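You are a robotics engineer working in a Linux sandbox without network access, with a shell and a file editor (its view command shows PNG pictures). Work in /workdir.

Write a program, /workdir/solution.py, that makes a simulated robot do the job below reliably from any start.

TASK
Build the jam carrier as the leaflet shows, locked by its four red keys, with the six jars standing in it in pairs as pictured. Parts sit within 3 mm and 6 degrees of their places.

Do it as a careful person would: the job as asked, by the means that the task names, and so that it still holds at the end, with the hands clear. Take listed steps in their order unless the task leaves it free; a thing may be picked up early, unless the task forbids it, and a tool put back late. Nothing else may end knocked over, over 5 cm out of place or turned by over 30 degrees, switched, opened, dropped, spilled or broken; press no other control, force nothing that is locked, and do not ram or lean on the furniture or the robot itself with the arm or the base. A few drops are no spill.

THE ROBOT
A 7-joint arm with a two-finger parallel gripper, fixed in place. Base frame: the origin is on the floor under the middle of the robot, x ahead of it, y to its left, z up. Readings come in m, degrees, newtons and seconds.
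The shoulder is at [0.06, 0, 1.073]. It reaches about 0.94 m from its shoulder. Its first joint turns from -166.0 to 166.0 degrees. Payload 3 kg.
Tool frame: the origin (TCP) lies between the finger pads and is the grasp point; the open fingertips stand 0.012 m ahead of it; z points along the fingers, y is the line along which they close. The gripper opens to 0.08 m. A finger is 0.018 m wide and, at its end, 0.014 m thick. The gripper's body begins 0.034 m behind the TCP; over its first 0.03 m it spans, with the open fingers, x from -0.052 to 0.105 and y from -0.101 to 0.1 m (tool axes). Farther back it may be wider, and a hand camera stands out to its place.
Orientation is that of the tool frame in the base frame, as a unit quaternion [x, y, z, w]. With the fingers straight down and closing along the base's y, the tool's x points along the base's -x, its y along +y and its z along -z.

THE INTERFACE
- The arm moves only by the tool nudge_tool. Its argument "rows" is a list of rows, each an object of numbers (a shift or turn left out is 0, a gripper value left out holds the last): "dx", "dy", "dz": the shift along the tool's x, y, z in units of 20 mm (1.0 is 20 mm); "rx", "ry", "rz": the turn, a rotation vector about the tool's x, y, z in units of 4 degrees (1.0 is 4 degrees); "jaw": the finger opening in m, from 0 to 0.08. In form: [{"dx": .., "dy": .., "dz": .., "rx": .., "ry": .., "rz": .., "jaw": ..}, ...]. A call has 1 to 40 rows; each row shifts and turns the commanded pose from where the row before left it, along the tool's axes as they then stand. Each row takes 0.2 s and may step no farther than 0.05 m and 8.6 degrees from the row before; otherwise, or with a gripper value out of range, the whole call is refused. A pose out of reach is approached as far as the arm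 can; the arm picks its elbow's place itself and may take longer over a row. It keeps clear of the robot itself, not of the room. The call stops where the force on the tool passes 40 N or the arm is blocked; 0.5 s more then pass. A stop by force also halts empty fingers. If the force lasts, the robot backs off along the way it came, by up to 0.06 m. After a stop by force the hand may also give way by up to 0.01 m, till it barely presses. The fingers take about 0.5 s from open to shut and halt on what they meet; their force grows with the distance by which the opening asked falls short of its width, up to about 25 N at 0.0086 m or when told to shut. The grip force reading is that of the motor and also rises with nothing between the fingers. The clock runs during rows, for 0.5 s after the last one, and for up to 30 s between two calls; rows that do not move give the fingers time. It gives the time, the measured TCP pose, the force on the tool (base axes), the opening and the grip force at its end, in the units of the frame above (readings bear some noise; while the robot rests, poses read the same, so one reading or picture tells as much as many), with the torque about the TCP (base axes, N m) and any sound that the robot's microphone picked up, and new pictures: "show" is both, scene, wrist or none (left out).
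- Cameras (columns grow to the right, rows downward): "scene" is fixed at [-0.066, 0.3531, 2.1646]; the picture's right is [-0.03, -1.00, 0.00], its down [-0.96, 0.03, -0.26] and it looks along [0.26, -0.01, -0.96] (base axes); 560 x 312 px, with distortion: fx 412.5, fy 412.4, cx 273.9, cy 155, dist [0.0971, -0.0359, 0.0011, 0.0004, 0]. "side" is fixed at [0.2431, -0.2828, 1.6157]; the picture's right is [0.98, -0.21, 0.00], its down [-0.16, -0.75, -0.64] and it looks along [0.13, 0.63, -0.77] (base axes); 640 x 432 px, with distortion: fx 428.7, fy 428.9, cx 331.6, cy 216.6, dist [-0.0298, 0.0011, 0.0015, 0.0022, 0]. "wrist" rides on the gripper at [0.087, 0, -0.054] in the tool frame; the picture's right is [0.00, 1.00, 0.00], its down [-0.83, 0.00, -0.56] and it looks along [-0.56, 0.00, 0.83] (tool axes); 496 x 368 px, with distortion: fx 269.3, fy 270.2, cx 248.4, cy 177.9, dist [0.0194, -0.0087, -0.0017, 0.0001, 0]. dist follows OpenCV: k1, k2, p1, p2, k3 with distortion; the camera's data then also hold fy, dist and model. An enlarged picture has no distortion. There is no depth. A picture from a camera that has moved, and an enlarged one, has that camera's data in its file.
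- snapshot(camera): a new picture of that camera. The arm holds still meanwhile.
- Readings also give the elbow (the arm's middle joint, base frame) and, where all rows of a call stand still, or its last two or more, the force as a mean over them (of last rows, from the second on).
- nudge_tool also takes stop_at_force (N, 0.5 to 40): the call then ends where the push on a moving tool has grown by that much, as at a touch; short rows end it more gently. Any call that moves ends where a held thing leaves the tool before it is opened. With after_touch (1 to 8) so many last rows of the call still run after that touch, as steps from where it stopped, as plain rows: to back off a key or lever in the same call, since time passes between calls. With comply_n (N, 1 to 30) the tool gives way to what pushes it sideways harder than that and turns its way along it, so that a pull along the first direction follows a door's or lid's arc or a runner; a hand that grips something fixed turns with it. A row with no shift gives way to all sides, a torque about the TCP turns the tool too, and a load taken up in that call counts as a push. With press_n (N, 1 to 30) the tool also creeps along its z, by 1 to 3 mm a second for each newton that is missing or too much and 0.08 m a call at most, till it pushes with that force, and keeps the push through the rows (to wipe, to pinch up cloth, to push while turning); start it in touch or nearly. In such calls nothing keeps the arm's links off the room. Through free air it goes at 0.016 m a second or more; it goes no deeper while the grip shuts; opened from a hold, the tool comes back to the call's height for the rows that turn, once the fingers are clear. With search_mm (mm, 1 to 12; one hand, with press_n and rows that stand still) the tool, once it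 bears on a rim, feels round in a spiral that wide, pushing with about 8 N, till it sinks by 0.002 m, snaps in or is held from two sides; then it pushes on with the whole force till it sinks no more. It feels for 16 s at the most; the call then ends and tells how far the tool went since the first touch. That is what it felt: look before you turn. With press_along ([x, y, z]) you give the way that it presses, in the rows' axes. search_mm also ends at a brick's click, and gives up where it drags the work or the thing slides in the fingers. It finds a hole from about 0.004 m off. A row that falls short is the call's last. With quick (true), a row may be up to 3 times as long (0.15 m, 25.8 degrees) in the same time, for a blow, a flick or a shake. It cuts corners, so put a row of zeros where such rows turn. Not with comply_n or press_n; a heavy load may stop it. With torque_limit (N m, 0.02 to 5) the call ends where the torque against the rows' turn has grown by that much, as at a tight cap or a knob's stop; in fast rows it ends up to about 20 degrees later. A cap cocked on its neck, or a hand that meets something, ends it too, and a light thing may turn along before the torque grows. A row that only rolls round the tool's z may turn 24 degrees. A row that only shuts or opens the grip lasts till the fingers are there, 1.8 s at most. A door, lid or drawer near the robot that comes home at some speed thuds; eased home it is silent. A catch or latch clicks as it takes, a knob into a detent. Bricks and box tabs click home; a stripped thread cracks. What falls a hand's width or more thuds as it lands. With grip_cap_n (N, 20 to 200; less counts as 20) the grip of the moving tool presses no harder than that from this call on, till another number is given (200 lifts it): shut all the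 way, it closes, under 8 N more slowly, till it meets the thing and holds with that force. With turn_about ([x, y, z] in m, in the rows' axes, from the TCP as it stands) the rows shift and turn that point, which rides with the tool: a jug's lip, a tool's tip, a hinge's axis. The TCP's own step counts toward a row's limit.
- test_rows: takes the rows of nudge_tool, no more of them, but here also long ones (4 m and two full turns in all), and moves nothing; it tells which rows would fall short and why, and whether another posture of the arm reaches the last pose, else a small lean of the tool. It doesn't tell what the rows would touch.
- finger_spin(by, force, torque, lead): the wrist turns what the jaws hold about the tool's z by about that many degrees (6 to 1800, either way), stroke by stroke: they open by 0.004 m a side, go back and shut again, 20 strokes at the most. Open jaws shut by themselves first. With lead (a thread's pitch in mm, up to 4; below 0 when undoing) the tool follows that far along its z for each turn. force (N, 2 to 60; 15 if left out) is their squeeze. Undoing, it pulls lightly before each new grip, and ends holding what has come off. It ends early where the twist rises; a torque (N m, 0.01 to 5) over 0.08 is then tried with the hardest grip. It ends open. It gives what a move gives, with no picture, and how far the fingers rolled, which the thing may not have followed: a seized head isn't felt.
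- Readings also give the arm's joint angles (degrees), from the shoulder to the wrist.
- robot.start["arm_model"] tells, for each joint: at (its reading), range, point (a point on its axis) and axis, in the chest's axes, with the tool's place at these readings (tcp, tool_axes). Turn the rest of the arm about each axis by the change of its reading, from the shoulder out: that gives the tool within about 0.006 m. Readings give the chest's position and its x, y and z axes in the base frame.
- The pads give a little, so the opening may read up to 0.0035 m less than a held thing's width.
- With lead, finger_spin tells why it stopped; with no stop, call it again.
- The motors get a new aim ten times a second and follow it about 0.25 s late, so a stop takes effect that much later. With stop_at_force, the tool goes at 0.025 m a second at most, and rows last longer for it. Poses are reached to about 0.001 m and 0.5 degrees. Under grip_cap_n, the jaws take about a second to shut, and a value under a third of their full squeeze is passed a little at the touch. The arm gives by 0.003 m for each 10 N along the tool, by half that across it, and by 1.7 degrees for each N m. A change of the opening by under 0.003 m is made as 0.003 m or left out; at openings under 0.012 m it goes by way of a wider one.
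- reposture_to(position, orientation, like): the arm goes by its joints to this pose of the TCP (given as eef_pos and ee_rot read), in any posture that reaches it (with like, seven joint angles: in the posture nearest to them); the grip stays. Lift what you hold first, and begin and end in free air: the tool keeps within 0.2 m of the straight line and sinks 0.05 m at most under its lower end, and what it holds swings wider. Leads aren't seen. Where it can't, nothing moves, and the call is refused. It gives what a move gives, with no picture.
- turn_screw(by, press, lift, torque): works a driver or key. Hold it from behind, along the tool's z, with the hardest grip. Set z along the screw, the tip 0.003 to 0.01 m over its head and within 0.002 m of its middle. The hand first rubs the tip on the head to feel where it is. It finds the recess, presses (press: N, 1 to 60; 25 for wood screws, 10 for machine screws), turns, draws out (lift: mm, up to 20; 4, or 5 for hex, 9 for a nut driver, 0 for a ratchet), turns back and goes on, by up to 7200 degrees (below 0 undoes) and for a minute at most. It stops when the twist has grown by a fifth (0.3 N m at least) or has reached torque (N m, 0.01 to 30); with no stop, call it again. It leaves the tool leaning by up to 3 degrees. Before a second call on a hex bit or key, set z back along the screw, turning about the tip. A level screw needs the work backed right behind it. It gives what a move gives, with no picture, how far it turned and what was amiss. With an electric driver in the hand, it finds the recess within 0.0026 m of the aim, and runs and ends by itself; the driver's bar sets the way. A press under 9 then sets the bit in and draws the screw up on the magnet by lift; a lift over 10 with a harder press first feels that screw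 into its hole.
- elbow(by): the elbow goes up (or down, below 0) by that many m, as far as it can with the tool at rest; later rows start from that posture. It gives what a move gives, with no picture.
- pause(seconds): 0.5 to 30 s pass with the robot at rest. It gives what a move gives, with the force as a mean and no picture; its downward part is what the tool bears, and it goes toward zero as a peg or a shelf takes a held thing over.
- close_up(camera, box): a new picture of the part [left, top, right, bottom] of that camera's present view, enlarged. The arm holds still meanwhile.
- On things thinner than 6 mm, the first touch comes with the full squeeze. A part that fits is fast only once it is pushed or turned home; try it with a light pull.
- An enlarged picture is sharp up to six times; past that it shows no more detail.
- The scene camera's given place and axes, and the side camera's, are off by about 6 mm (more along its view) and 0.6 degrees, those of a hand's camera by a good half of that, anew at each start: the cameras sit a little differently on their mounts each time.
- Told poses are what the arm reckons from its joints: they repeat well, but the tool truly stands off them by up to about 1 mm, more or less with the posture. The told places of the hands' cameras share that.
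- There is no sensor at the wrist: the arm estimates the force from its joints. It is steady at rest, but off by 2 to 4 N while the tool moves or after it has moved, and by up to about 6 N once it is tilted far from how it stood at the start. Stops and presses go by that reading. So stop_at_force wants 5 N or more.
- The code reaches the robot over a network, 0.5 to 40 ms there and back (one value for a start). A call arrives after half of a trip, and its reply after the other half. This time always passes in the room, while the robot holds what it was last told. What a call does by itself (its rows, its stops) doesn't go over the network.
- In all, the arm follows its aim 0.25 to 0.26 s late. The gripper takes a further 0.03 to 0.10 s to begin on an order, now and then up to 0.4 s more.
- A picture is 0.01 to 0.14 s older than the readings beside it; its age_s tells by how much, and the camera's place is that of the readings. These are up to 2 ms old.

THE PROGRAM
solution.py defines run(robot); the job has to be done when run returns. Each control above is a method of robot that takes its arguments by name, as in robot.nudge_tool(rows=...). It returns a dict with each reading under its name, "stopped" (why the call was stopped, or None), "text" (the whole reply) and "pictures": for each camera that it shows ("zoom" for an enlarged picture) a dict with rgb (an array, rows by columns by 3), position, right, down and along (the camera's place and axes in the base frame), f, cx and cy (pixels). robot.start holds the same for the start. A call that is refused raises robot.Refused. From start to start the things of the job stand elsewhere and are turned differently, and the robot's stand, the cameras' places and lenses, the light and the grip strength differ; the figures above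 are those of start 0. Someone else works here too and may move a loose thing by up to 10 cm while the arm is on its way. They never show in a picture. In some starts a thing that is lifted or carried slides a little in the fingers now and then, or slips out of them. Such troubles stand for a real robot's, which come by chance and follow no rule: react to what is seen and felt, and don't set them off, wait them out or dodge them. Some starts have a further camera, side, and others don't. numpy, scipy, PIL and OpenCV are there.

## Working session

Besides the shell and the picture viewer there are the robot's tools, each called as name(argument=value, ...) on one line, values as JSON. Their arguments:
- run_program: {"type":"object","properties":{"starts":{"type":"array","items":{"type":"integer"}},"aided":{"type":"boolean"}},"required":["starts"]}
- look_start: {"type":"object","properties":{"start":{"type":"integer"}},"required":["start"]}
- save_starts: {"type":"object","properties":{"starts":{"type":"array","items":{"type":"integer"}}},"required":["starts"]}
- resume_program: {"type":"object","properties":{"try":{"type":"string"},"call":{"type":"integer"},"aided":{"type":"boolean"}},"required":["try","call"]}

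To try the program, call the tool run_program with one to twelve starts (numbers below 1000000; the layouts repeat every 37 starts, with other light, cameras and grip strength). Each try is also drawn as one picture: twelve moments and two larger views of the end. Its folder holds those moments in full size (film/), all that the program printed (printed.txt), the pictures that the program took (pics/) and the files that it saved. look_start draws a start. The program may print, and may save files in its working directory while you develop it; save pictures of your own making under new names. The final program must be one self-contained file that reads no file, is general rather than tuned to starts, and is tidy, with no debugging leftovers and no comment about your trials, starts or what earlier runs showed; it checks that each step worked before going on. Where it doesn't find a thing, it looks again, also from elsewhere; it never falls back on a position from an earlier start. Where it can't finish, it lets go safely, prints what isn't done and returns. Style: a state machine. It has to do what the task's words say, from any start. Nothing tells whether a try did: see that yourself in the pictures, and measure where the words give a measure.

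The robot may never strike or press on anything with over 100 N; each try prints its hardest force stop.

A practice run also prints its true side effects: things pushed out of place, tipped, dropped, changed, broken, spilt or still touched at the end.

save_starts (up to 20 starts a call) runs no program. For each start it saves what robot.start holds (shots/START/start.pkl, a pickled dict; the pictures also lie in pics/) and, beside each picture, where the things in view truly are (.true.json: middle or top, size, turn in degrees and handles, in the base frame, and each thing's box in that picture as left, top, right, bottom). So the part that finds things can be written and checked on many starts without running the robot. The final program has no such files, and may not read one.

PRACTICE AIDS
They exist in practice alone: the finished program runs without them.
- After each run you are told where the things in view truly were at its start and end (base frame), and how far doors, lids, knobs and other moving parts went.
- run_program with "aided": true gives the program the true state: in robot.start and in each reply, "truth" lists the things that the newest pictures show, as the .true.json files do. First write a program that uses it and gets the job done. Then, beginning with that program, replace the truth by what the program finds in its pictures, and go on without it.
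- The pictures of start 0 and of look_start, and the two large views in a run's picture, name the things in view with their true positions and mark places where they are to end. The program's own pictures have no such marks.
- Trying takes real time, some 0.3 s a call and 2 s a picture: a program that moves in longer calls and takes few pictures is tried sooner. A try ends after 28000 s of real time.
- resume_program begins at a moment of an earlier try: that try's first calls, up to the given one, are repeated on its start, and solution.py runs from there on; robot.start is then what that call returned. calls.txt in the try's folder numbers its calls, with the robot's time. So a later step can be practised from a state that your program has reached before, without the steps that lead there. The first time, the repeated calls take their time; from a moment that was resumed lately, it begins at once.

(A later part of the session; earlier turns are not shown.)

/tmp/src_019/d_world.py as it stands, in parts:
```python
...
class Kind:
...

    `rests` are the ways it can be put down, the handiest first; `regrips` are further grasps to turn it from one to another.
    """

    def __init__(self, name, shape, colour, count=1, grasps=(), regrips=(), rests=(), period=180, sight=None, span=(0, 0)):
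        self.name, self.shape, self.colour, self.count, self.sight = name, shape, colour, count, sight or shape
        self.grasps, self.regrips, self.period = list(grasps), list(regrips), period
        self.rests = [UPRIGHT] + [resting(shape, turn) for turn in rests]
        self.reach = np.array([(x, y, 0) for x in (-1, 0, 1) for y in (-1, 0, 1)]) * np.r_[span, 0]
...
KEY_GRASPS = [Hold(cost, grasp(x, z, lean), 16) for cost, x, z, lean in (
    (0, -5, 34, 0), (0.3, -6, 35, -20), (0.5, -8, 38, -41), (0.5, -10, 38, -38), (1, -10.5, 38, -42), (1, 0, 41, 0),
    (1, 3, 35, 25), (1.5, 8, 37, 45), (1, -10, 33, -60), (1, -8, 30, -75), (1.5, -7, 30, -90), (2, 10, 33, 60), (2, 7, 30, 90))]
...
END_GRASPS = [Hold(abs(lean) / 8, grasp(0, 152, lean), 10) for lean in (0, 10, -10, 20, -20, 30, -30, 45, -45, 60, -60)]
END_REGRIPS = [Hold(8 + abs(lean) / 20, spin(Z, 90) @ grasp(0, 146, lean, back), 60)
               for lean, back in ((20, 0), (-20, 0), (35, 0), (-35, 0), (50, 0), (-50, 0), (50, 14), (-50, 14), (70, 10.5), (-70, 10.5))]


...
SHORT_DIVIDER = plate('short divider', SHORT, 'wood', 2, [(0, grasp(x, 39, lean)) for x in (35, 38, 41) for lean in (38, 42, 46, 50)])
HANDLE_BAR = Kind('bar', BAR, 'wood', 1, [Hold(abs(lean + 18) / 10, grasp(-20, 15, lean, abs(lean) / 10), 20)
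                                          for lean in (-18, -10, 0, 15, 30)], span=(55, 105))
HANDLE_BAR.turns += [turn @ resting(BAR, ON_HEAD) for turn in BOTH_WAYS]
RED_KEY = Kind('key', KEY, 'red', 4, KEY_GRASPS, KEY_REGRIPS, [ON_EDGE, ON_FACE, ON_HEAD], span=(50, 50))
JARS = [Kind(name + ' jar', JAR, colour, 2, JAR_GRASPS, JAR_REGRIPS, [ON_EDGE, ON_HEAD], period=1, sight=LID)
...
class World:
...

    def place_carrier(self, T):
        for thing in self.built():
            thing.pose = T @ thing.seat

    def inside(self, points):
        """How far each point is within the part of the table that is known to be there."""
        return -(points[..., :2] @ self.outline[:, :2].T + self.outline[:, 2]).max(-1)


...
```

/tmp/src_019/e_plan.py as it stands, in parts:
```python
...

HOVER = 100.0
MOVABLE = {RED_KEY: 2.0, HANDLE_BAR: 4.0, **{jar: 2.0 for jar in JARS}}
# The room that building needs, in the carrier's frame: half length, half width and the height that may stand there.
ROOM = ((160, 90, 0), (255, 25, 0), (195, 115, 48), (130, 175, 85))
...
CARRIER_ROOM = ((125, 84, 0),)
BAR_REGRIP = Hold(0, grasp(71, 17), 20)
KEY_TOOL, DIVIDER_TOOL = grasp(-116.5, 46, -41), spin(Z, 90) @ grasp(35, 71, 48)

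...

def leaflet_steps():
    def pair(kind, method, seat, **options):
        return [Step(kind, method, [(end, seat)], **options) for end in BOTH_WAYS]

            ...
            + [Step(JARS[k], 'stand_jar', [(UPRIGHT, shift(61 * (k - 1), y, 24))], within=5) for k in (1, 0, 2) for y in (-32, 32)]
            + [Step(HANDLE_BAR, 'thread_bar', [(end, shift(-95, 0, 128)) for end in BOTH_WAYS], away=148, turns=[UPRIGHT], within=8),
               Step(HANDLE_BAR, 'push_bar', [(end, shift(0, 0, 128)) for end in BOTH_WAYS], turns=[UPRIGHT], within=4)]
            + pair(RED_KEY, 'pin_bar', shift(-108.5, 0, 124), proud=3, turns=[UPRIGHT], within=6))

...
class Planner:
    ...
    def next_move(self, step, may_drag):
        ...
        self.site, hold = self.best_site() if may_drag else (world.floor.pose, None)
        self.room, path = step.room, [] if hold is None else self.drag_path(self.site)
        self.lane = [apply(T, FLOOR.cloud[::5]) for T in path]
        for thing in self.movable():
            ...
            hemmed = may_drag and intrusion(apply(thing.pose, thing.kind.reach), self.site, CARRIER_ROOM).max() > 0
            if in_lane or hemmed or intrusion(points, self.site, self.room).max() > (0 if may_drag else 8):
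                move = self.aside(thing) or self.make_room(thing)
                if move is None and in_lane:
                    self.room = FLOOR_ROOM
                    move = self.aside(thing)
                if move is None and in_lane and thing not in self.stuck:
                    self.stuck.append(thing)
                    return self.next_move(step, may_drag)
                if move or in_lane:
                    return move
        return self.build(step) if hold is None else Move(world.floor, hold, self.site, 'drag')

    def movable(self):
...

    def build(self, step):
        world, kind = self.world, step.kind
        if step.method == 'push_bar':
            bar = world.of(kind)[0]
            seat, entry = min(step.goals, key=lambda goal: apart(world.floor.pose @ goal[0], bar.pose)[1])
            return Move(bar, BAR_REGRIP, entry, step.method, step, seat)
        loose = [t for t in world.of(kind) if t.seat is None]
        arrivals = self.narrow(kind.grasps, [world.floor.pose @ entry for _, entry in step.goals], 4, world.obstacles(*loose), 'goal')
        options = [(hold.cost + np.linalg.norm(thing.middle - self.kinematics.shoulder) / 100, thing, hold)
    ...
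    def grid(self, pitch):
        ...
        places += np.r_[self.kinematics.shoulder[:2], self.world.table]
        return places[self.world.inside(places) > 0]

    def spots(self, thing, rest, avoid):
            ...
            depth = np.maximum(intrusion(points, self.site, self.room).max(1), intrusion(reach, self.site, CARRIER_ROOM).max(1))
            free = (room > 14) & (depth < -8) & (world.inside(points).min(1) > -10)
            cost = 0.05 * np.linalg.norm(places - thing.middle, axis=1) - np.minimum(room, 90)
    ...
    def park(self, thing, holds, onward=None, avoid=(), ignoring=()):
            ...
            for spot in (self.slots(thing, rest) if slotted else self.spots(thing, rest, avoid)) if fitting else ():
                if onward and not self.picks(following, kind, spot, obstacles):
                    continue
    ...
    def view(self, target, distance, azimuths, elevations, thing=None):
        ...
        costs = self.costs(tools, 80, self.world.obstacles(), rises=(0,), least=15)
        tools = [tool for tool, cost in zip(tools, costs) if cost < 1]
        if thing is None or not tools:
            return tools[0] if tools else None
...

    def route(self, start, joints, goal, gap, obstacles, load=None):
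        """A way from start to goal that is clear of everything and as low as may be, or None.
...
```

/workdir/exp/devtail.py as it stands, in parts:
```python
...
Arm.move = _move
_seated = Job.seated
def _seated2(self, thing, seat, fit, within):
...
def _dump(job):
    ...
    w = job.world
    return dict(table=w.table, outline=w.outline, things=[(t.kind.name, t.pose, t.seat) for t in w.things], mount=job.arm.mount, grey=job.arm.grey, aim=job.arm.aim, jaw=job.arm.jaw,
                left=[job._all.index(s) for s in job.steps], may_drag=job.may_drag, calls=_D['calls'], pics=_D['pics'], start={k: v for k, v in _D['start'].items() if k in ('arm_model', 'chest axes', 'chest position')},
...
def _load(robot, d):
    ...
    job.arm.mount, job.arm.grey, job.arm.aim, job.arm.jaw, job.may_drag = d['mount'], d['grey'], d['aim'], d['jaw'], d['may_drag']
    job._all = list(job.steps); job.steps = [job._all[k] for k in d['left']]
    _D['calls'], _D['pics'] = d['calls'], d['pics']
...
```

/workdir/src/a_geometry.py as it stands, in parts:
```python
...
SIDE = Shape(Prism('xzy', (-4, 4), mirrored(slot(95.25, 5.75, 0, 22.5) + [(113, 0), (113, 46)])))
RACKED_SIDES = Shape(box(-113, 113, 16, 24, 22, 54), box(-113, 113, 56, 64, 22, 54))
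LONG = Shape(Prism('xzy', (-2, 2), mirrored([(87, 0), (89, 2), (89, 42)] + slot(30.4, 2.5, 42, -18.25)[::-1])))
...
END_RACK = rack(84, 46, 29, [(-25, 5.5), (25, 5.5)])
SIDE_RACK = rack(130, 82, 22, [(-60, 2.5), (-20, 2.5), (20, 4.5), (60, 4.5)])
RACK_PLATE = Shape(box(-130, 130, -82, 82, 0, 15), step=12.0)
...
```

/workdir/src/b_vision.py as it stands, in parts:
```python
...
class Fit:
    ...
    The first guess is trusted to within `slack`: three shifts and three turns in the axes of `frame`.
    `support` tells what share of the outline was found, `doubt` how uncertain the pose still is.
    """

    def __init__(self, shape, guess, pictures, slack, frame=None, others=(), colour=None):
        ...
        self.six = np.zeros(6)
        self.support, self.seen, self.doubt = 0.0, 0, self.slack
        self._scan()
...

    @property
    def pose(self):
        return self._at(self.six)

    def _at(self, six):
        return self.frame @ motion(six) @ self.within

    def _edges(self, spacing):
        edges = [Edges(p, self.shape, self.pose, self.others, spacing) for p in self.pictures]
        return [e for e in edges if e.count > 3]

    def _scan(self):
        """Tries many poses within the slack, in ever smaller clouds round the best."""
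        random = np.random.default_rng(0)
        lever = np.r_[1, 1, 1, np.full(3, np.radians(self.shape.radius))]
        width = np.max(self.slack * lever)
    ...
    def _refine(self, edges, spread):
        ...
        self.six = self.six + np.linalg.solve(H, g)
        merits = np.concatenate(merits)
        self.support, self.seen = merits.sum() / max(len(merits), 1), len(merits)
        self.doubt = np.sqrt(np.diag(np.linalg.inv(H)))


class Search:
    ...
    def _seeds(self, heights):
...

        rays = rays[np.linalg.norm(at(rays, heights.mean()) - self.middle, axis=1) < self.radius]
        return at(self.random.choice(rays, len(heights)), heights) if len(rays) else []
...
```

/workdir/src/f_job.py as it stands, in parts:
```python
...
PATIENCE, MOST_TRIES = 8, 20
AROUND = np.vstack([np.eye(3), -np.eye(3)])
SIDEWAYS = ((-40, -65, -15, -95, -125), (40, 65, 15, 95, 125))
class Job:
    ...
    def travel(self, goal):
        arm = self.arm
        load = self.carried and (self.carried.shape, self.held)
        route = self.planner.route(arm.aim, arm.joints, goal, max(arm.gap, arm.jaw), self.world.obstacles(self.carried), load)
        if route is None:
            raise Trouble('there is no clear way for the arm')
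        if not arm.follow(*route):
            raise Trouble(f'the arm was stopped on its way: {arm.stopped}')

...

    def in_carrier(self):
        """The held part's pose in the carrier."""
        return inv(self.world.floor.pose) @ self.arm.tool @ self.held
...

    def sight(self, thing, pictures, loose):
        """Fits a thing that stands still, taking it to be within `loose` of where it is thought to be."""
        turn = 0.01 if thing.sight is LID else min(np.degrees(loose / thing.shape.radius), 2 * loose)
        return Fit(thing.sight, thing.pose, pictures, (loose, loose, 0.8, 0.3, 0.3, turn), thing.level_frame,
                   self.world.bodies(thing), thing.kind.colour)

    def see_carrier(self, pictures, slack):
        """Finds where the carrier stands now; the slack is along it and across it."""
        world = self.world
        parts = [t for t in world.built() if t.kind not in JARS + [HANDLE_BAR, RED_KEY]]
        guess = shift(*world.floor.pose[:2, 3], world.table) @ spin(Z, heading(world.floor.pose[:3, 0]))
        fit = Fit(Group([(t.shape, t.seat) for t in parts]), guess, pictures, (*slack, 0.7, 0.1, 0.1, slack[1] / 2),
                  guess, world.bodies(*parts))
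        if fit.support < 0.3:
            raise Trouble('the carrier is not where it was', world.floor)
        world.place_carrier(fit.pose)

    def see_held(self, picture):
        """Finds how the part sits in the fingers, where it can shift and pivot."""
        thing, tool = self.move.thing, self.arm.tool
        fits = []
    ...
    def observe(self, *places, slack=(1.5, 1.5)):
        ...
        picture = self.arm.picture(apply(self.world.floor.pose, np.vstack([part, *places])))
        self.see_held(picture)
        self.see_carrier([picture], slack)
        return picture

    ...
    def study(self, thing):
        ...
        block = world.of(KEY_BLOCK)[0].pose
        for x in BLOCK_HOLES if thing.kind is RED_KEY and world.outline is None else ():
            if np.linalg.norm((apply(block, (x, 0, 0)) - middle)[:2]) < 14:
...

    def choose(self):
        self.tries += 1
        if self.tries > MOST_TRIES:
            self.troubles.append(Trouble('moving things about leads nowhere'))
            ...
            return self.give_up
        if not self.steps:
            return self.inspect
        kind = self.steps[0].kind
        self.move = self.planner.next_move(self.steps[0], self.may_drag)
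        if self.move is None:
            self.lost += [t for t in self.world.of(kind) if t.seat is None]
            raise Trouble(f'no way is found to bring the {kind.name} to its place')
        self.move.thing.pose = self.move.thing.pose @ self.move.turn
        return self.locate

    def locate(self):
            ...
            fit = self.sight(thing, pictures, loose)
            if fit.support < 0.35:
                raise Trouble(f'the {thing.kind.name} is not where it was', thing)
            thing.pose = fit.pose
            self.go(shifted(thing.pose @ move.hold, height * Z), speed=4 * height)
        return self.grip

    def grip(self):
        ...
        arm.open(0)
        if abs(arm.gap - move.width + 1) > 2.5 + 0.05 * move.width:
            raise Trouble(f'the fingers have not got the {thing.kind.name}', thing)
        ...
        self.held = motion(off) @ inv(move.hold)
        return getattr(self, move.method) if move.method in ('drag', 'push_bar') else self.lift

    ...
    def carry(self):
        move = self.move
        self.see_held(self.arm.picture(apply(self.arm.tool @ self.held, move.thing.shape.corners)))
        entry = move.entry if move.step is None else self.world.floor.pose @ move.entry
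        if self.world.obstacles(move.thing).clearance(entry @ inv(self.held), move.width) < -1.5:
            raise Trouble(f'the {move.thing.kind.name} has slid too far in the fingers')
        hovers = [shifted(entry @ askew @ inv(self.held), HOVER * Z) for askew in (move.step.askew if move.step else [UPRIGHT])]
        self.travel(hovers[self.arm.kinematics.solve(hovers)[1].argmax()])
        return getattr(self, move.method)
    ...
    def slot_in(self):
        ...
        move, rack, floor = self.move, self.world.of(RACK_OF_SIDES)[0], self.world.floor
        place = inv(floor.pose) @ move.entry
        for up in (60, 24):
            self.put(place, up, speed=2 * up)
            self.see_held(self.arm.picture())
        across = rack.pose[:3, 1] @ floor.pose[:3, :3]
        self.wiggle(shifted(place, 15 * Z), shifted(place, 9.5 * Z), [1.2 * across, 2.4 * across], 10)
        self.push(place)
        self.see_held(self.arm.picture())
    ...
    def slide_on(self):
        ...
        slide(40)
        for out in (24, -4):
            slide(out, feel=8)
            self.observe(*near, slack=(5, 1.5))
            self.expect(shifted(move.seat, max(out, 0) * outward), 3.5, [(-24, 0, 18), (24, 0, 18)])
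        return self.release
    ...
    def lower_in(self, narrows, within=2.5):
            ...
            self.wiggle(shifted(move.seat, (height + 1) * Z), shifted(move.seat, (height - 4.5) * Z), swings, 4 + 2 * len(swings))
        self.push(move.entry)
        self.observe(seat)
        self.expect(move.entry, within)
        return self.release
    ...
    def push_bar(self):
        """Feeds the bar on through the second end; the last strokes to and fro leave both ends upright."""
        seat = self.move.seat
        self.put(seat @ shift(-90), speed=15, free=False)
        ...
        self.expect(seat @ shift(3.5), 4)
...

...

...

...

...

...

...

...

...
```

View /workdir/pics/m.png

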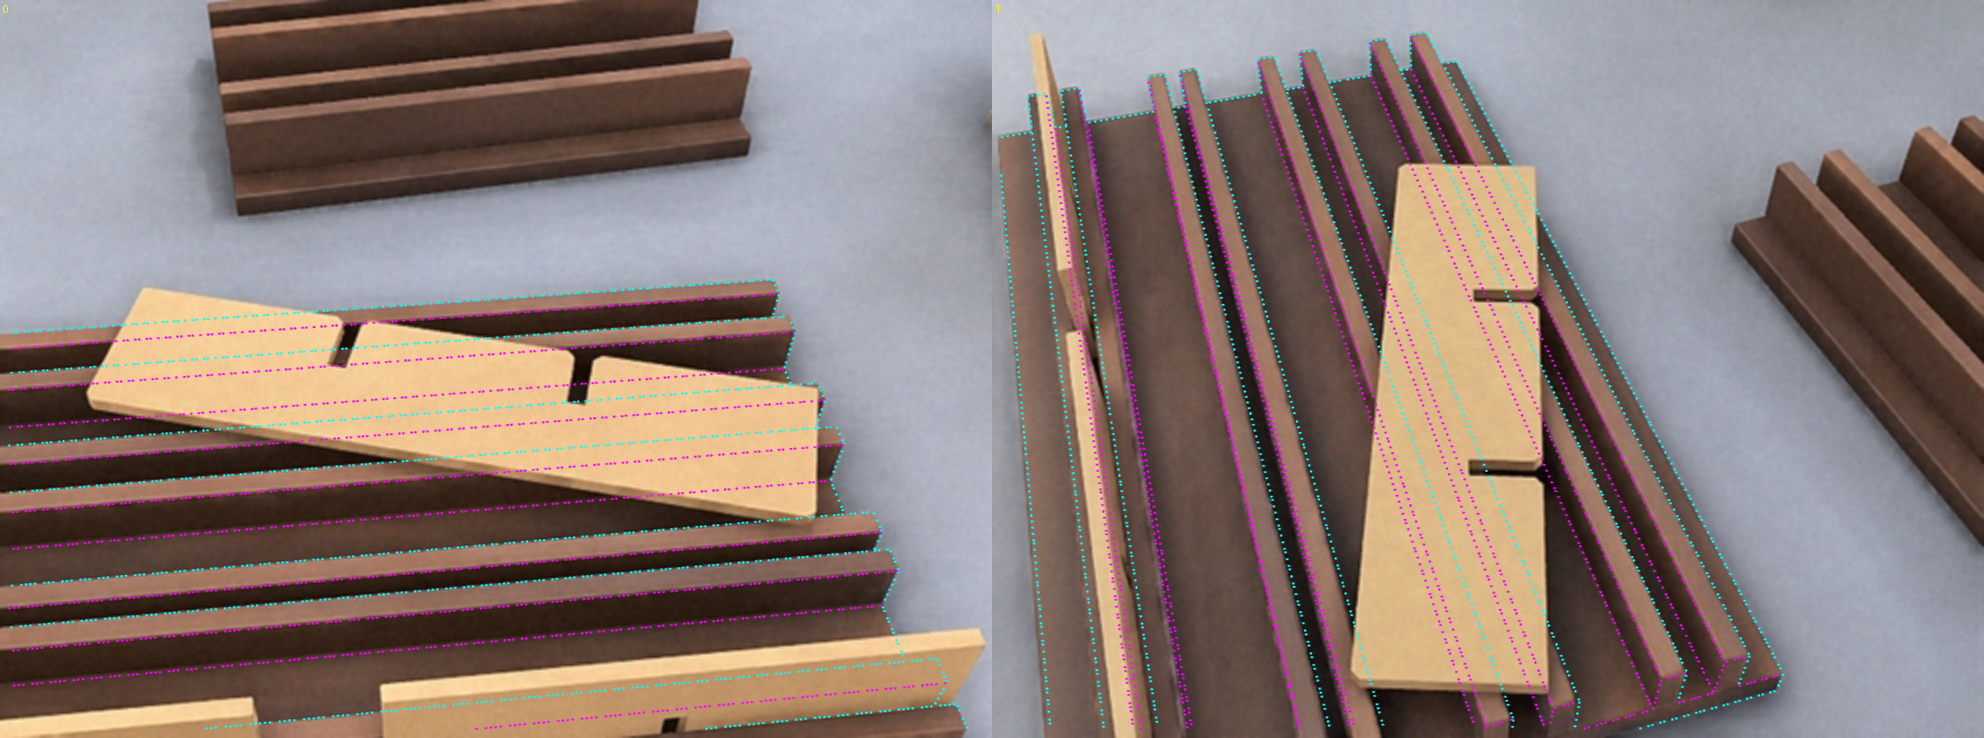

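```bash
cd /workdir && export OMP_NUM_THREADS=1; python - <<'E'
import sys; sys.path.insert(0,'tools')
from rep import rep
rep('src/a_geometry.py',
("rack(130, 82, 22,","rack(130, 82, 25,"),
("box(-113, 113, 16, 24, 22, 54), box(-113, 113, 56, 64, 22, 54)","box(-113, 113, 16, 24, 25, 54), box(-113, 113, 56, 64, 25, 54)"))
rep('src/b_vision.py',
("np.linalg.norm(at(rays, heights.mean()) - self.middle, axis=1)","np.linalg.norm((at(rays, heights.mean()) - self.middle)[:, :2], axis=1)"),
("    `support` tells what share of the outline was found, `doubt` how uncertain the pose still is.\n",
 "    `support` tells what share of the outline was found, and `latest` what share in the last picture.\n"),
("self.support, self.seen, self.doubt = 0.0, 0, self.slack","self.support, self.latest, self.seen = 0.0, 0.0, 0"),
("""        merits = np.concatenate(merits)
""","""        self.latest = merits[-1].sum() / max(len(merits[-1]), 1)
        merits = np.concatenate(merits)
"""),
("        self.doubt = np.sqrt(np.diag(np.linalg.inv(H)))\n",""))
rep('src/d_world.py',
('''    `rests` are the ways it can be put down, the handiest first; `regrips` are further grasps to turn it from one to another.
    """

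    def __init__(self, name, shape, colour, count=1, grasps=(), regrips=(), rests=(), period=180, sight=None, span=(0, 0)):
''','''    `rests` are the ways it can be put down, the handiest first; `regrips` are further grasps to turn it from one to another.
    `double` is a turn after which it looks nearly the same.
    """

    def __init__(self, name, shape, colour, count=1, grasps=(), regrips=(), rests=(), period=180, sight=None, span=(0, 0),
                 double=None):
'''),
("self.grasps, self.regrips, self.period = list(grasps), list(regrips), period","self.grasps, self.regrips, self.period, self.double = list(grasps), list(regrips), period, double"),
("(0, -5, 34, 0), (0.3","(0, -5, 35, 0), (0.3"),
('''END_REGRIPS = [Hold(8 + abs(lean) / 20, spin(Z, 90) @ grasp(0, 146, lean, back), 60)
               for lean, back in ((20, 0), (-20, 0), (35, 0), (-35, 0), (50, 0), (-50, 0), (50, 14), (-50, 14), (70, 10.5), (-70, 10.5))]
''','''END_REGRIPS = [Hold(8 + lean / 20 + back / 4, spin(Z, 90) @ grasp(0, 146, sense * lean, back), width) for sense in (1, -1)
               for lean, back, width in ((20, 0, 62), (35, 0, 62), (50, 0, 62), (50, 14, 54), (70, 10.5, 57))]
BAR_GRASPS = [Hold(abs(lean + 18) / 10, grasp(-20, 15, lean, abs(lean) / 10), 20) for lean in (-18, -10, 0, 15, 30)]
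ROLLED = shift(0, 0, 8) @ inv(ON_FACE) @ shift(0, 0, -8)
BAR_REGRIPS = [Hold(3 + abs(lean) / 10, ROLLED @ grasp(x, 16, lean, abs(lean) / 10), 16) for x in (0, 30) for lean in (0, 20, -20, 40)]
'''),
('''HANDLE_BAR = Kind('bar', BAR, 'wood', 1, [Hold(abs(lean + 18) / 10, grasp(-20, 15, lean, abs(lean) / 10), 20)
                                          for lean in (-18, -10, 0, 15, 30)], span=(55, 105))
''','''HANDLE_BAR = Kind('bar', BAR, 'wood', 1, BAR_GRASPS, BAR_REGRIPS, [ON_FACE], span=(55, 105), double=ROLLED)
'''),
("[ON_EDGE, ON_FACE, ON_HEAD], span=(50, 50))","[ON_EDGE, ON_FACE, ON_HEAD], span=(50, 50), double=spin(Z, 90))"),
('''    def place_carrier(self, T):
''','''    @property
    def bar(self):
        return self.of(HANDLE_BAR)[0]

    def note(self, thing, T):
        """Takes note of a thing's pose. The bar counts as built in wherever it hangs in an end."""
        if thing is self.floor:
            self.place_carrier(T)
        thing.pose = T
        if thing.kind is HANDLE_BAR:
            seat = inv(self.floor.pose) @ T
            thing.seat = seat if (np.abs(apply(seat, BAR.middle) - (0, 0, 136)) < (110, 8, 8)).all() else None

    def place_carrier(self, T):
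'''),
('''    def inside(self, points):
        """How far each point is within the part of the table that is known to be there."""
        return -(points[..., :2] @ self.outline[:, :2].T + self.outline[:, 2]).max(-1)
''','''    def inside(self, points, beyond=0.0):
        """How far each point is within the outline of the things as first found, widened on the sides away from the robot."""
        normals, offsets = self.outline[:, :2], self.outline[:, 2]
        return -(points[..., :2] @ normals.T + offsets - beyond * (offsets < 0)).max(-1)
'''))
rep('src/e_plan.py',
("HOVER = 100.0\n","HOVER = 100.0\nTABLE_MARGIN = 90.0\n"),
("BAR_REGRIP = Hold(0, grasp(71, 17), 20)\n","BAR_SHOVES = dict(push_bar=Hold(0, grasp(71, 17), 20), centre_bar=Hold(0, grasp(0, 17), 20))\n"),
('''def leaflet_steps():
''','''THREAD_BAR, PUSH_BAR, CENTRE_BAR = [
    Step(HANDLE_BAR, method, [(end, shift(x, 0, 128)) for end in BOTH_WAYS], away, turns=[UPRIGHT])
    for method, x, away in (('thread_bar', -95, 148), ('push_bar', 0, 0), ('centre_bar', 0, 0))]


def leaflet_steps():
'''),
('''            + [Step(HANDLE_BAR, 'thread_bar', [(end, shift(-95, 0, 128)) for end in BOTH_WAYS], away=148, turns=[UPRIGHT], within=8),
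               Step(HANDLE_BAR, 'push_bar', [(end, shift(0, 0, 128)) for end in BOTH_WAYS], turns=[UPRIGHT], within=4)]
''','''            + [THREAD_BAR]
'''),
('''        self.room, path = step.room, [] if hold is None else self.drag_path(self.site)
''','''        path = [] if hold is None else self.drag_path(self.site)
'''),
('''            if in_lane or hemmed or intrusion(points, self.site, self.room).max() > (0 if may_drag else 8):
                move = self.aside(thing) or self.make_room(thing)
                if move is None and in_lane:
                    self.room = FLOOR_ROOM
                    move = self.aside(thing)
                if move is None and in_lane and thing not in self.stuck:
                    self.stuck.append(thing)
                    return self.next_move(step, may_drag)
                if move or in_lane:
                    return move
        return self.build(step) if hold is None else Move(world.floor, hold, self.site, 'drag')
''','''            in_way = in_lane or intrusion(points, self.site, step.room[:1]).max() > 8
            if in_way or hemmed or intrusion(points, self.site, step.room).max() > (0 if may_drag else 8):
                for self.room in [step.room] + [step.room[:1]] * bool(in_way):
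                    move = self.aside(thing) or self.make_room(thing)
                    if move:
                        return move
                if in_way and may_drag and thing not in self.stuck:
                    self.stuck.append(thing)
                    return self.next_move(step, may_drag)
                if in_way:
                    self.room = FLOOR_ROOM
                    return self.aside(thing) if in_lane else None
        self.room = step.room
        if hold is not None:
            return Move(world.floor, hold, self.site, 'drag')
        if step.method in BAR_SHOVES:
            return self.shove(step)
        loose = [t for t in world.of(step.kind) if t.seat is None]
        fallen = [t for t in loose if t.stance]
        return (self.build(step, fallen) if 0 < len(fallen) < len(loose) else None) or self.build(step, loose)
'''),
('''    def build(self, step):
        world, kind = self.world, step.kind
        if step.method == 'push_bar':
            bar = world.of(kind)[0]
            seat, entry = min(step.goals, key=lambda goal: apart(world.floor.pose @ goal[0], bar.pose)[1])
            return Move(bar, BAR_REGRIP, entry, step.method, step, seat)
        loose = [t for t in world.of(kind) if t.seat is None]
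''','''    def shove(self, step):
        """A move that takes the bar as it hangs in the carrier, to slide it along."""
        bar, hold, options = self.world.bar, BAR_SHOVES[step.method], []
        for seat, entry in step.goals:
            turn = np.argmin([apart(bar.seat @ turn, seat)[1] for turn in bar.kind.turns])
            if step is CENTRE_BAR or (inv(seat) @ bar.seat)[0, 3] < 0:
                cost = self.costs([bar.pose @ bar.kind.turns[turn] @ hold.pose], hold.width + JAW_ROOM, self.world.obstacles())
                options.append((cost[0], Move(bar, hold._replace(turn=turn), entry, step.method, step, seat)))
        return min(options, key=lambda option: option[0])[1]

    def build(self, step, loose):
        """A move that builds one of these things in, or else brings one nearer to that."""
        world, kind = self.world, step.kind
'''),
("        return places[self.world.inside(places) > 0]","        return places[self.world.inside(places, TABLE_MARGIN) > 0]"),
("(world.inside(points).min(1) > -10)","(world.inside(points, TABLE_MARGIN).min(1) > -10)"),
("                if onward and not self.picks(following, kind, spot, obstacles):","                if onward and following and not self.picks(following, kind, spot, obstacles):"),
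('''        tools = [tool for tool, cost in zip(tools, costs) if cost < 1]
''','''        tools = [tool for tool, cost in zip(tools, costs) if cost < 1 and self.near_enough(apply(tool, (0, 0, -120)))]
'''),
('''    def route(self, start''','''    def near_enough(self, point):
        """Whether a point is near enough to the robot or to the things for no wall to be feared there."""
        return self.world.outline is None or np.linalg.norm((point - self.kinematics.shoulder)[:2]) < 520 \\
            or self.world.inside(point, 170) > 0

    def route(self, start'''))
rep('src/f_job.py',
('''    def sight(self, thing, pictures, loose):
        """Fits a thing that stands still, taking it to be within `loose` of where it is thought to be."""
        turn = 0.01 if thing.sight is LID else min(np.degrees(loose / thing.shape.radius), 2 * loose)
        return Fit(thing.sight, thing.pose, pictures, (loose, loose, 0.8, 0.3, 0.3, turn), thing.level_frame,
                   self.world.bodies(thing), thing.kind.colour)

    def see_carrier(self, pictures, slack):
        """Finds where the carrier stands now; the slack is along it and across it."""
        world = self.world
        parts = [t for t in world.built() if t.kind not in JARS + [HANDLE_BAR, RED_KEY]]
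''','''    def sight(self, thing, pictures, loose, turn=UPRIGHT):
        """Fits a thing that stands still, taking it to be within `loose` of where it is thought to be, or turned from there."""
        guess = thing.pose @ turn
        guess[2, 3] += thing.corners[:, 2].min() - apply(guess, thing.shape.corners)[:, 2].min()
        yaw = 0.01 if thing.sight is LID else min(np.degrees(loose / thing.shape.radius), 2 * loose)
        return Fit(thing.sight, guess, pictures, (loose, loose, 0.8, 0.3, 0.3, yaw), thing.level_frame,
                   self.world.bodies(thing), thing.kind.colour)

    def see_carrier(self, pictures, slack, but=()):
        """Finds where the carrier stands now, leaving out some kinds of parts; the slack is along it and across it."""
        world = self.world
        parts = [t for t in world.built() if t.kind not in [*JARS, HANDLE_BAR, RED_KEY, *but]]
'''),
('''    def see_held(self, picture):
        """Finds how the part sits in the fingers, where it can shift and pivot."""
''','''    def see_bar(self, pictures):
        """Finds how far along the bar hangs in the carrier; tells whether it is there."""
        bar = self.world.bar
        fits = [Fit(BAR, bar.pose, pictures, (along, 1, 1, 0.5, 0.5, 0.5), None, self.world.bodies(bar), HANDLE_BAR.colour)
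                for along in (3, 25)]
        fit = max(fits, key=lambda f: f.support - 0.02 * fits.index(f))
        if fit.support > 0.45:
            self.world.note(bar, fit.pose)
        return fit.support > 0.45

    def see_held(self, picture):
        """Finds how the part sits in the fingers, where it can shift and pivot; tells whether it is seen there."""
'''),
('''        if fit.support < 0.3:
            raise Trouble(f'the {thing.kind.name} is not to be seen in the fingers')
        self.held, thing.pose = inv(tool) @ fit.pose, fit.pose
''','''        if fit.support > 0.42:
            self.held, thing.pose = inv(tool) @ fit.pose, fit.pose
        return fit.support > 0.42
'''),
('''        self.see_held(picture)
        self.see_carrier([picture], slack)
''','''        if not self.see_held(picture):
            raise Trouble(f'the {self.move.thing.kind.name} is not to be seen in the fingers')
        self.see_carrier([picture], slack)
'''),
("if thing.kind is RED_KEY and world.outline is None else ():","if thing.kind is RED_KEY and middle[2] < world.table + 28 else ():"),
('''    def choose(self):
        self.tries += 1
''','''    def due(self):
        """The next step. Once the bar is in, it goes by where the bar is, so that it is taken up again if it shifts."""
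        listed = self.steps[0] if self.steps else None
        if listed and listed.method != 'pin_bar':
            return listed
        if self.world.bar.seat is None:
            return THREAD_BAR
        off = abs(apply(self.world.bar.seat, BAR.middle)[0])
        return PUSH_BAR if off > 25 else CENTRE_BAR if off > (3 if listed else 1) + 0.2 * self.tries else listed

    def choose(self):
        self.tries += 1
'''),
('''        if not self.steps:
            return self.inspect
        kind = self.steps[0].kind
        self.move = self.planner.next_move(self.steps[0], self.may_drag)
        if self.move is None:
            self.lost += [t for t in self.world.of(kind) if t.seat is None]
            raise Trouble(f'no way is found to bring the {kind.name} to its place')
        self.move.thing.pose = self.move.thing.pose @ self.move.turn
''','''        step = self.due()
        if step is None:
            return self.inspect
        self.move = self.planner.next_move(step, self.may_drag)
        if self.move is None:
            self.lost += [t for t in self.world.of(step.kind) if t.seat is None]
            raise Trouble(f'no way is found to bring the {step.kind.name} to its place')
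        self.world.note(self.move.thing, self.move.thing.pose @ self.move.turn)
'''),
('''            if fit.support < 0.35:
                raise Trouble(f'the {thing.kind.name} is not where it was', thing)
            thing.pose = fit.pose
            self.go(''','''            other = fit if thing.kind.double is None else self.sight(thing, pictures, loose, thing.kind.double)
            if other.support > max(fit.support + 0.1, 0.55):
                thing.pose = other.pose
                raise Trouble(f'the {thing.kind.name} is turned another way than it seemed')
            if fit.latest < 0.35:
                raise Trouble(f'the {thing.kind.name} is not where it was', thing)
            thing.pose = fit.pose
            self.go('''),
("abs(arm.gap - move.width + 1) > 2.5 + 0.05 * move.width","abs(arm.gap - move.width + 0.7) > 1.5 + 0.06 * move.width"),
("if move.method in ('drag', 'push_bar') else self.lift","if move.method in SLIDES else self.lift"),
("elif self.carried and move.method in ('drag', 'push_bar'):","elif self.carried and move.method in SLIDES:"),
("AROUND = np.vstack","SLIDES = ('drag', *BAR_SHOVES)\nAROUND = np.vstack"),
('''        move = self.move
        self.see_held(self.arm.picture(apply(self.arm.tool @ self.held, move.thing.shape.corners)))
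        entry = move.entry if move.step is None else self.world.floor.pose @ move.entry
        if self.world.obstacles(move.thing).clearance(entry @ inv(self.held), move.width) < -1.5:
            raise Trouble(f'the {move.thing.kind.name} has slid too far in the fingers')
        hovers = [shifted(entry @ askew @ inv(self.held), HOVER * Z) for askew in (move.step.askew if move.step else [UPRIGHT])]
''','''        """Looks at the part in the fingers; one that has slid too far there is put down to be taken anew."""
        move = self.move
        seen = self.see_held(self.arm.picture(apply(self.arm.tool @ self.held, move.thing.shape.corners)))
        room = self.world.obstacles(move.thing).clearance(self.destination() @ inv(self.held), move.width)
        return self.bring if room > -1.5 and (seen or move.step is None) else self.put_away

    def bring(self):
        move = self.move
        hovers = [shifted(self.destination() @ askew @ inv(self.held), HOVER * Z)
                  for askew in (move.step.askew if move.step else [UPRIGHT])]
'''),
('''    def in_carrier(self):
''','''    def destination(self):
        return self.world.floor.pose @ self.move.entry if self.move.step else self.move.entry

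    def in_carrier(self):
'''),
('''        arm = self.arm
        self.see_held(arm.picture(apply(arm.tool @ self.held, self.move.thing.shape.corners)))
        tool = self.move.entry @ inv(self.held)
        self.go(shifted(tool, 12 * Z), speed=80)
        arm.move(shifted(tool, -0.5 * Z), speed=12, feel=8, free=False)
        return self.release
''','''        arm, thing = self.arm, self.move.thing
        seen = self.see_held(arm.picture(apply(arm.tool @ self.held, thing.shape.corners)))
        tool = self.move.entry @ inv(self.held)
        self.go(shifted(tool, (12 if seen else 40) * Z), speed=80)
        arm.move(shifted(tool, -0.5 * Z), speed=12, feel=8, free=False)
        self.check_grip()
        return self.roll_over if thing.kind is HANDLE_BAR and abs(self.move.entry[2, 2]) < 0.5 else self.release

    def roll_over(self):
        """Tips the bar from its side onto its face, with one fingertip that follows its upper edge."""
        arm, move = self.arm, self.move
        self.let_go(24)
        start, obstacles = shifted(arm.tool, (self.world.table + 26.5 - arm.tool[2, 3]) * Z), self.world.obstacles(move.thing)
        across = unit(np.cross(Z, move.entry[:3, 0]))
        way = max(across, -across, key=lambda side: obstacles.clearance(shifted(start, 35 * side), arm.gap))
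        touch = shifted(start, ((arm.gap - move.width) / 2 + 1) * way)
        self.go(start, speed=25)
        self.go(*[shifted(touch, far * way + up * Z) for far, up in ((0, 0), (4.5, 3.6), (10, 6), (16, 6.8), (20, 6.8))], speed=12)
        edge = shift(*move.thing.middle[:2], self.world.table) @ shift(*8 * way)
        move.entry = move.thing.pose = edge @ spin(np.cross(Z, way), 90) @ inv(edge) @ move.entry
        return self.withdraw
'''),
('''        place = inv(floor.pose) @ move.entry
        for up in (60, 24):
            self.put(place, up, speed=2 * up)
            self.see_held(self.arm.picture())
        across = rack.pose[:3, 1] @ floor.pose[:3, :3]
        self.wiggle(shifted(place, 15 * Z), shifted(place, 9.5 * Z), [1.2 * across, 2.4 * across], 10)
''','''        in_rack, pictures = inv(rack.pose) @ move.entry, []
        for up in (HOVER, 60, 28):
            self.put(inv(floor.pose) @ rack.pose @ in_rack, up, speed=2 * up)
            pictures.append(self.arm.picture())
            self.see_held(pictures[-1])
            pictures[-1].in_front.append((move.thing.shape, move.thing.pose))
            fit = self.sight(rack, pictures, 1.5)
            if fit.support > 0.4:
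                rack.pose = fit.pose
        move.entry = rack.pose @ in_rack
        place, across = inv(floor.pose) @ move.entry, rack.pose[:3, 1] @ floor.pose[:3, :3]
        self.wiggle(shifted(place, 19 * Z), shifted(place, 12.5 * Z), [1.2 * across, 2.4 * across], 12)
'''),
('''        for out in (24, -4):
''','''        for out, within in ((24, 6), (-4, 3.5)):
'''),
("max(out, 0) * outward), 3.5,","max(out, 0) * outward), within,"),
('''        self.push(move.entry)
        self.observe(seat)
''','''        self.push(move.entry)
        self.observe(seat, slack=(0.4, 0.4))
'''),
('''        """Feeds the bar on through the second end; the last strokes to and fro leave both ends upright."""
        seat = self.move.seat
        self.put(seat @ shift(-90), speed=15, free=False)
''','''        """Feeds the bar on through the second end."""
        seat = self.move.seat
        self.put(seat @ shift(min((inv(seat) @ self.in_carrier())[0, 3] + 5, -46)), speed=15, free=False)
'''),
('''        for x in (-2, 1.2, 0):
            self.put(seat @ shift(x), speed=10, free=False)
        return self.release
''','''        return self.rock_bar(self.holding(seat), seat[:3, 0])

    def centre_bar(self):
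        off = apply(self.move.thing.seat, BAR.middle)[0]
        return self.rock_bar(shifted(self.arm.aim, -off * self.world.floor.pose[:3, 0]), np.sign(off) * X)

    def rock_bar(self, tool, side):
        """Brings the bar to rest from one side with a few strokes to and fro, which leave both ends upright."""
        for swing in (-2, 1.3, 0):
            self.go(shifted(tool, swing * self.world.floor.pose[:3, :3] @ side), speed=10, free=False)
        return self.release
'''),
('''        seat, bar = self.move.seat, self.world.of(HANDLE_BAR)[0]
        hole = apply(seat, box(-22, 22, -25, 25, 4, 35).corners)
        goal = shifted(seat, 4 * unit(seat[:3, 3] * (1, 1, 0)))
        for up in (48, 28):
            self.put(goal, up, speed=2 * up)
            picture = self.observe(hole, slack=(0.3, 1))
            fit = Fit(BAR, bar.pose, [picture], (3, 0.5, 0.4, 0.3, 0.1, 0.2), None, self.world.bodies(bar), HANDLE_BAR.colour)
            bar.pose, bar.seat = fit.pose, inv(self.world.floor.pose) @ fit.pose
            goal = pose(seat[:3, :3], min(apply(bar.seat, [(-108.5, 0, -4), (108.5, 0, -4)]),
                                          key=lambda point: np.linalg.norm(point - seat[:3, 3])))
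''','''        world, seat, bar = self.world, self.move.seat, self.world.bar
        hole = apply(seat, box(-22, 22, -25, 25, 4, 35).corners)
        for up in (48, 28):
            self.put(shifted(seat, 5 * unit(seat[:3, 3] * (1, 1, 0))), up, speed=2 * up)
            picture = self.observe(hole, slack=(0.3, 1))
            fit = Fit(BAR, bar.pose, [picture], (1.2, 0.5, 1.5, 0.3, 0.1, 0.2), None, world.bodies(bar), HANDLE_BAR.colour)
            bar.pose, bar.seat = fit.pose, inv(world.floor.pose) @ fit.pose
        goal = pose(seat[:3, :3], min(apply(bar.seat, [(-108.5, 0, -4), (108.5, 0, -4)]),
                                      key=lambda point: np.linalg.norm(point - seat[:3, 3])))
'''),
('''        thing.pose = arm.tool @ self.held
        if thing is self.world.floor:
            self.world.place_carrier(thing.pose)
        self.held = None
''','''        self.world.note(thing, arm.tool @ self.held)
        self.held = None
'''),
('''        arm = self.arm
        self.let_go(5 if self.move.step else 10)
        self.go(''','''        self.let_go(5 if self.move.step else 10)
        return self.withdraw

    def withdraw(self):
        arm = self.arm
        self.go('''),
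('''        if move.step:
            thing.pose = world.floor.pose @ move.seat
        pictures = self.look_round(thing.middle, 300, thing=thing)
        self.see_carrier(pictures + [self.last_look], (6, 3))
        if move.step:
            thing.seat = None
            fit = self.measure(thing, move.seat, pictures + [self.last_look])
            thing.pose = fit.pose
            if not self.seated(thing, move.seat, fit, move.step.within):
                raise Trouble(f'the {thing.kind.name} is not in its place', thing if fit.support < 0.35 else None)
            self.count_in(thing, move)
        self.watch(pictures)
        return self.choose

    def count_in(self, thing, move):
        """Notes that a step is done."""
        floor = self.world.floor
        thing.seat = inv(floor.pose) @ thing.pose if thing.kind is HANDLE_BAR else move.seat
        self.world.place_carrier(floor.pose)
        self.steps.remove(move.step)
        self.troubles, self.tries = [], 0
''','''        if move.step:
            world.note(thing, world.floor.pose @ move.seat)
        pictures = self.look_round(thing.middle, 300, thing=thing)
        self.see_carrier(pictures + [self.last_look], (6, 3), but=[CARRIER_END])
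        if move.step and thing is not world.bar:
            fit = self.measure(thing, move.seat, pictures + [self.last_look])
            thing.pose = fit.pose
            if not self.seated(thing, move.seat, fit, move.step.within):
                raise Trouble(f'the {thing.kind.name} is not in its place', thing if fit.support < 0.35 else None)
            self.count_in(move)
        if world.bar.seat is not None and not self.see_bar(pictures):
            raise Trouble('the bar is not in its place', world.bar)
        self.watch(pictures)
        return self.choose

    def count_in(self, move):
        """Notes that a step is done."""
        move.thing.seat = move.seat
        self.world.place_carrier(self.world.floor.pose)
        self.steps.remove(move.step)
        self.troubles, self.tries = [], 0
'''),
('''        """The next step. Once the bar is in, it goes by where the bar is, so that it is taken up again if it shifts."""
        listed = self.steps[0] if self.steps else None
''','''        """The next step. The bar's steps go by where it is, so that it is taken up again if it shifts."""
        listed = self.steps[0] if self.steps else None
'''),
('''        self.see_carrier(pictures, (4, 3))
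        for thing in world.built():
''','''        self.see_carrier(pictures, (4, 3), but=[CARRIER_END])
        if self.see_bar(pictures) and self.due():
            return self.choose
        for thing in world.built():
'''),
('''        self.back_off()
        return self.resume
''','''        if self.move and self.move.method == 'pin_bar' and self.carried and self.arm.gap > 8:
            self.lost.append(self.world.bar)
        self.back_off()
        return self.resume
'''),
('''        if self.carried and (len(self.troubles) % 3 == 0 or len(self.troubles) >= PATIENCE):
''','''        outdated = self.carried and self.move.step and self.move.step is not self.due()
        if outdated or self.carried and (len(self.troubles) % 3 == 0 or len(self.troubles) >= PATIENCE):
'''),
('''        self.move = move
        return self.carry
''','''        self.move = move
        return self.bring
'''),
('''        if move and move.step in self.steps and move.thing is thing:
''','''        if thing is world.bar and thing.seat is not None and self.see_bar(pictures):
            return self.resume
        if move and move.step in self.steps and move.thing is thing:
'''),
('''                thing.pose = fit.pose
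                self.count_in(thing, move)
''','''                self.count_in(move)
'''),
('''            thing.pose, thing.seat = T, None
            self.study(thing)
''','''            thing.pose, thing.seat = T, None
            self.study(thing)
            world.note(thing, thing.pose)
'''),
('''        print(f'Stopped because {self.troubles[-1]}. Not done:', ', '.join(step.kind.name for step in self.steps) or 'the last look')
''','''        left = [step.kind.name for step in self.steps] + ['bar to the middle']
        print(f'Stopped because {self.troubles[-1]}. Not done:', ', '.join(left))
'''))
rep('src/e_plan.py',("            + [THREAD_BAR]\n",""),
("def leaflet_steps():\n",'def leaflet_steps():\n    """The steps in the leaflet\'s order, but for those of the bar, which come before the last two keys."""\n'))
rep('tools/build.py',("pin_bar carry drag","pin_bar carry bring roll_over centre_bar drag"))
rep('exp/devtail.py',
("job.steps = [job._all[k] for k in d['left']]","job.steps = [job._all[k] for k in (d['left'] if 'v2' in d else [k - 2 * (k > 16) for k in d['left'] if k not in (15, 16)])]"),
("return dict(table=w.table,","return dict(v2=1, table=w.table,"),
("_seated = Job.seated","""_open = Arm.open
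def _open2(self, gap):
    _open(self, gap)
    if gap == 0: log('   closed %.1f' % self.gap, 'F', self.force)
Arm.open = _open2
_sb = Job.see_bar
def _sb2(self, pictures):
    ok = _sb(self, pictures); b = self.world.bar
    log('   RESULT bar', ok, None if b.seat is None else apply(b.seat, BAR.middle)); return ok
Job.see_bar = _sb2
_seated = Job.seated"""))
rep('tools/st.py',("[steps[k] for k in d['left']]","[steps[k] for k in (d['left'] if 'v2' in d else [k-2*(k>16) for k in d['left'] if k not in (15,16)])]"))
rep('tools/plantest.py',("steps=leaflet_steps(); drag","steps=leaflet_steps(); steps[-2:-2]=[THREAD_BAR,PUSH_BAR,CENTRE_BAR]; drag"),
("m.method=='push_bar': m.thing.seat","m.method in BAR_SHOVES: m.thing.seat"))
E
python tools/build.py && python -c "import runpy; runpy.run_path('solution.py')" && (python tools/plantest.py "[1,2,3,4,5,6]" > /tmp/o1 2>&1 & python tools/plantest.py "[8,11,13,16,17,19]" > /tmp/o2 2>&1; wait; cat /tmp/o1 /tmp/o2)
```

```text
1:  [set_down damson jar 0] [set_down quince jar 0] [drag floor 0].......... quince jar@8 damson jar@8 [set_down damson jar 45] damson jar@8 tomato jar@8 tomato jar@8 bar@18.. t 29
2:  [set_down damson jar 0] [set_down quince jar 0] [drag floor 0].. [set_down key 90] [set_down key 42]........ quince jar@8 damson jar@8 damson jar@8 tomato jar@8 tomato jar@8 bar@18. key@38 t 36
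3:  [set_down quince jar 0] [drag floor 0].......... quince jar@8 damson jar@8 damson jar@8 tomato jar@8 tomato jar@22 bar@18.. t 21
4:  [set_down damson jar 0] [set_down quince jar 0] [set_down damson jar 0] [set_down tomato jar 0] [drag floor 0].. [set_down key 0] [set_down key 180] [set_down key 118] [set_down key 42]. [set_down key 0]....... quince jar@8 damson jar@8 damson jar@8 tomato jar@8 tomato jar@15 bar@18.. t 73
5:  [set_down damson jar 0] [drag floor 0]. end@10........ quince jar@8 damson jar@8 damson jar@8 tomato jar@8 tomato jar@8 bar@18. key@38 t 28
6:  [drag floor 0].......... quince jar@8 damson jar@8 damson jar@8 tomato jar@8 tomato jar@8 bar@18 key@38. t 24
8:  [set_down bar 18] [drag floor 0].......... quince jar@8 damson jar@8 damson jar@8 tomato jar@8 tomato jar@22... t 25
11:  [drag floor 0]. end@10 [set_down damson jar 0]........ quince jar@8 damson jar@8 damson jar@8 tomato jar@8 tomato jar@8 bar@18 key@38. t 28
13:  [set_down damson jar 0] [set_down quince jar 0] [drag floor 0]. end@10 [set_down key 0]. [set_down key 0]....... quince jar@8 damson jar@8 damson jar@8 tomato jar@8 tomato jar@15 bar@18 key@38. t 31
16:  [set_down quince jar 0] [drag floor 0] end@10 end@20. [set_down key 0]....... quince jar@8 damson jar@8 damson jar@15 tomato jar@8 tomato jar@8 bar@18.. t 28
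17:  [set_down quince jar 0] [drag floor 0] end@30 [set_down end 35]......... quince jar@8 damson jar@8 damson jar@8 tomato jar@8 tomato jar@8 bar@18.. t 29
19:  [set_down quince jar 0] [drag floor 0]. end@45........ quince jar@8 damson jar@8 damson jar@8 tomato jar@8 tomato jar@8 bar@18.. t 23
```

```bash
cd /workdir && export OMP_NUM_THREADS=1; python - <<'E'
import sys; sys.path.insert(0,'tools')
from rep import rep
rep('src/f_job.py',
('''            raise Trouble('the bar is not in its place', world.bar)
''','''            raise Trouble('the bar is not in its place', world.bar)
        self.troubles.clear()
'''),
("        self.troubles, self.tries = [], 0\n\n    def measure","        self.troubles, self.tries = [], 0\n\n    def measure"),
('''        left = [step.kind.name for step in self.steps] + ['bar to the middle']
        print(f'Stopped because {self.troubles[-1]}. Not done:', ', '.join(left))
''','''        left = [step.kind.name for step in self.steps]
        if len(left) > 2 or self.due() in (THREAD_BAR, PUSH_BAR, CENTRE_BAR):
            left.append(HANDLE_BAR.name)
        print(f'Stopped because {self.troubles[-1]}. Not done:', ', '.join(left) or 'the last look')
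'''))
E
cat > exp/x_drop.py <<'E'


# ---- development only: let go of things at random to test the recoveries
DROP = dict(end=0.5, key=0.3, side=0.4, long=0.5, short=0.4, jar=0.2, bar=0.7)
_inj = dict(rng=None, done=set())
def _lose(job, poses):
    arm = job.arm; arm.jaw = min(job.move.width + 9, 80)
    arm.move(*poses); arm.open(arm.jaw); arm.open(0)
    log('   INJECT', job.move.thing.kind.name, 'lowest %.0f' % (apply(arm.tool @ job.held, job.move.thing.shape.corners)[:, 2].min() - job.world.table), 'in carrier', apply(job.in_carrier(), job.move.thing.shape.middle), 'gap %.1f' % arm.gap)
    raise Trouble('let go on purpose')
_lift0, _bring0 = Job.lift, Job.bring
def _lift1(self):
    if _inj['rng'] is None: _inj['rng'] = np.random.default_rng(int(abs(self.arm.mount[:3, 3]).sum() * 1000) + SEED)
    rng, m = _inj['rng'], self.move; key = (len(self.steps), m.thing.kind.name); _inj['at'] = None
    p = [v for k, v in DROP.items() if k in m.thing.kind.name]
    if m.step and key not in _inj['done']:
        _inj['done'].add(key)
        if p and rng.random() < p[0]:
            if rng.random() < 0.25:
                self.go(shifted(self.arm.aim, rng.uniform(15, 80) * Z), speed=60); _lose(self, [shifted(self.arm.aim, 15 * Z)])
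            _inj['at'] = rng.uniform(0.1, 0.85)
    return _lift0(self)
def _bring1(self):
    at, _inj['at'] = _inj.get('at'), None
    if at is None: return _bring0(self)
    arm = self.arm
    def follow(ascent, sweep, descent):
        del arm.follow
        k = max(int(at * (len(sweep) - 1)), 1)
        Arm.follow(arm, ascent, sweep[:k + 1], [])
        _lose(self, list(arm.kinematics.forward(sweep[min(k + 1, len(sweep) - 1):][:4])[0]))
    arm.follow = follow
    return _bring0(self)
Job.lift, Job.bring = _lift1, _bring1
SEED = 0
E
python tools/build.py extra=exp/x_drop.py && python -c "import runpy; runpy.run_path('solution.py')"
```

```text
(no output)
```

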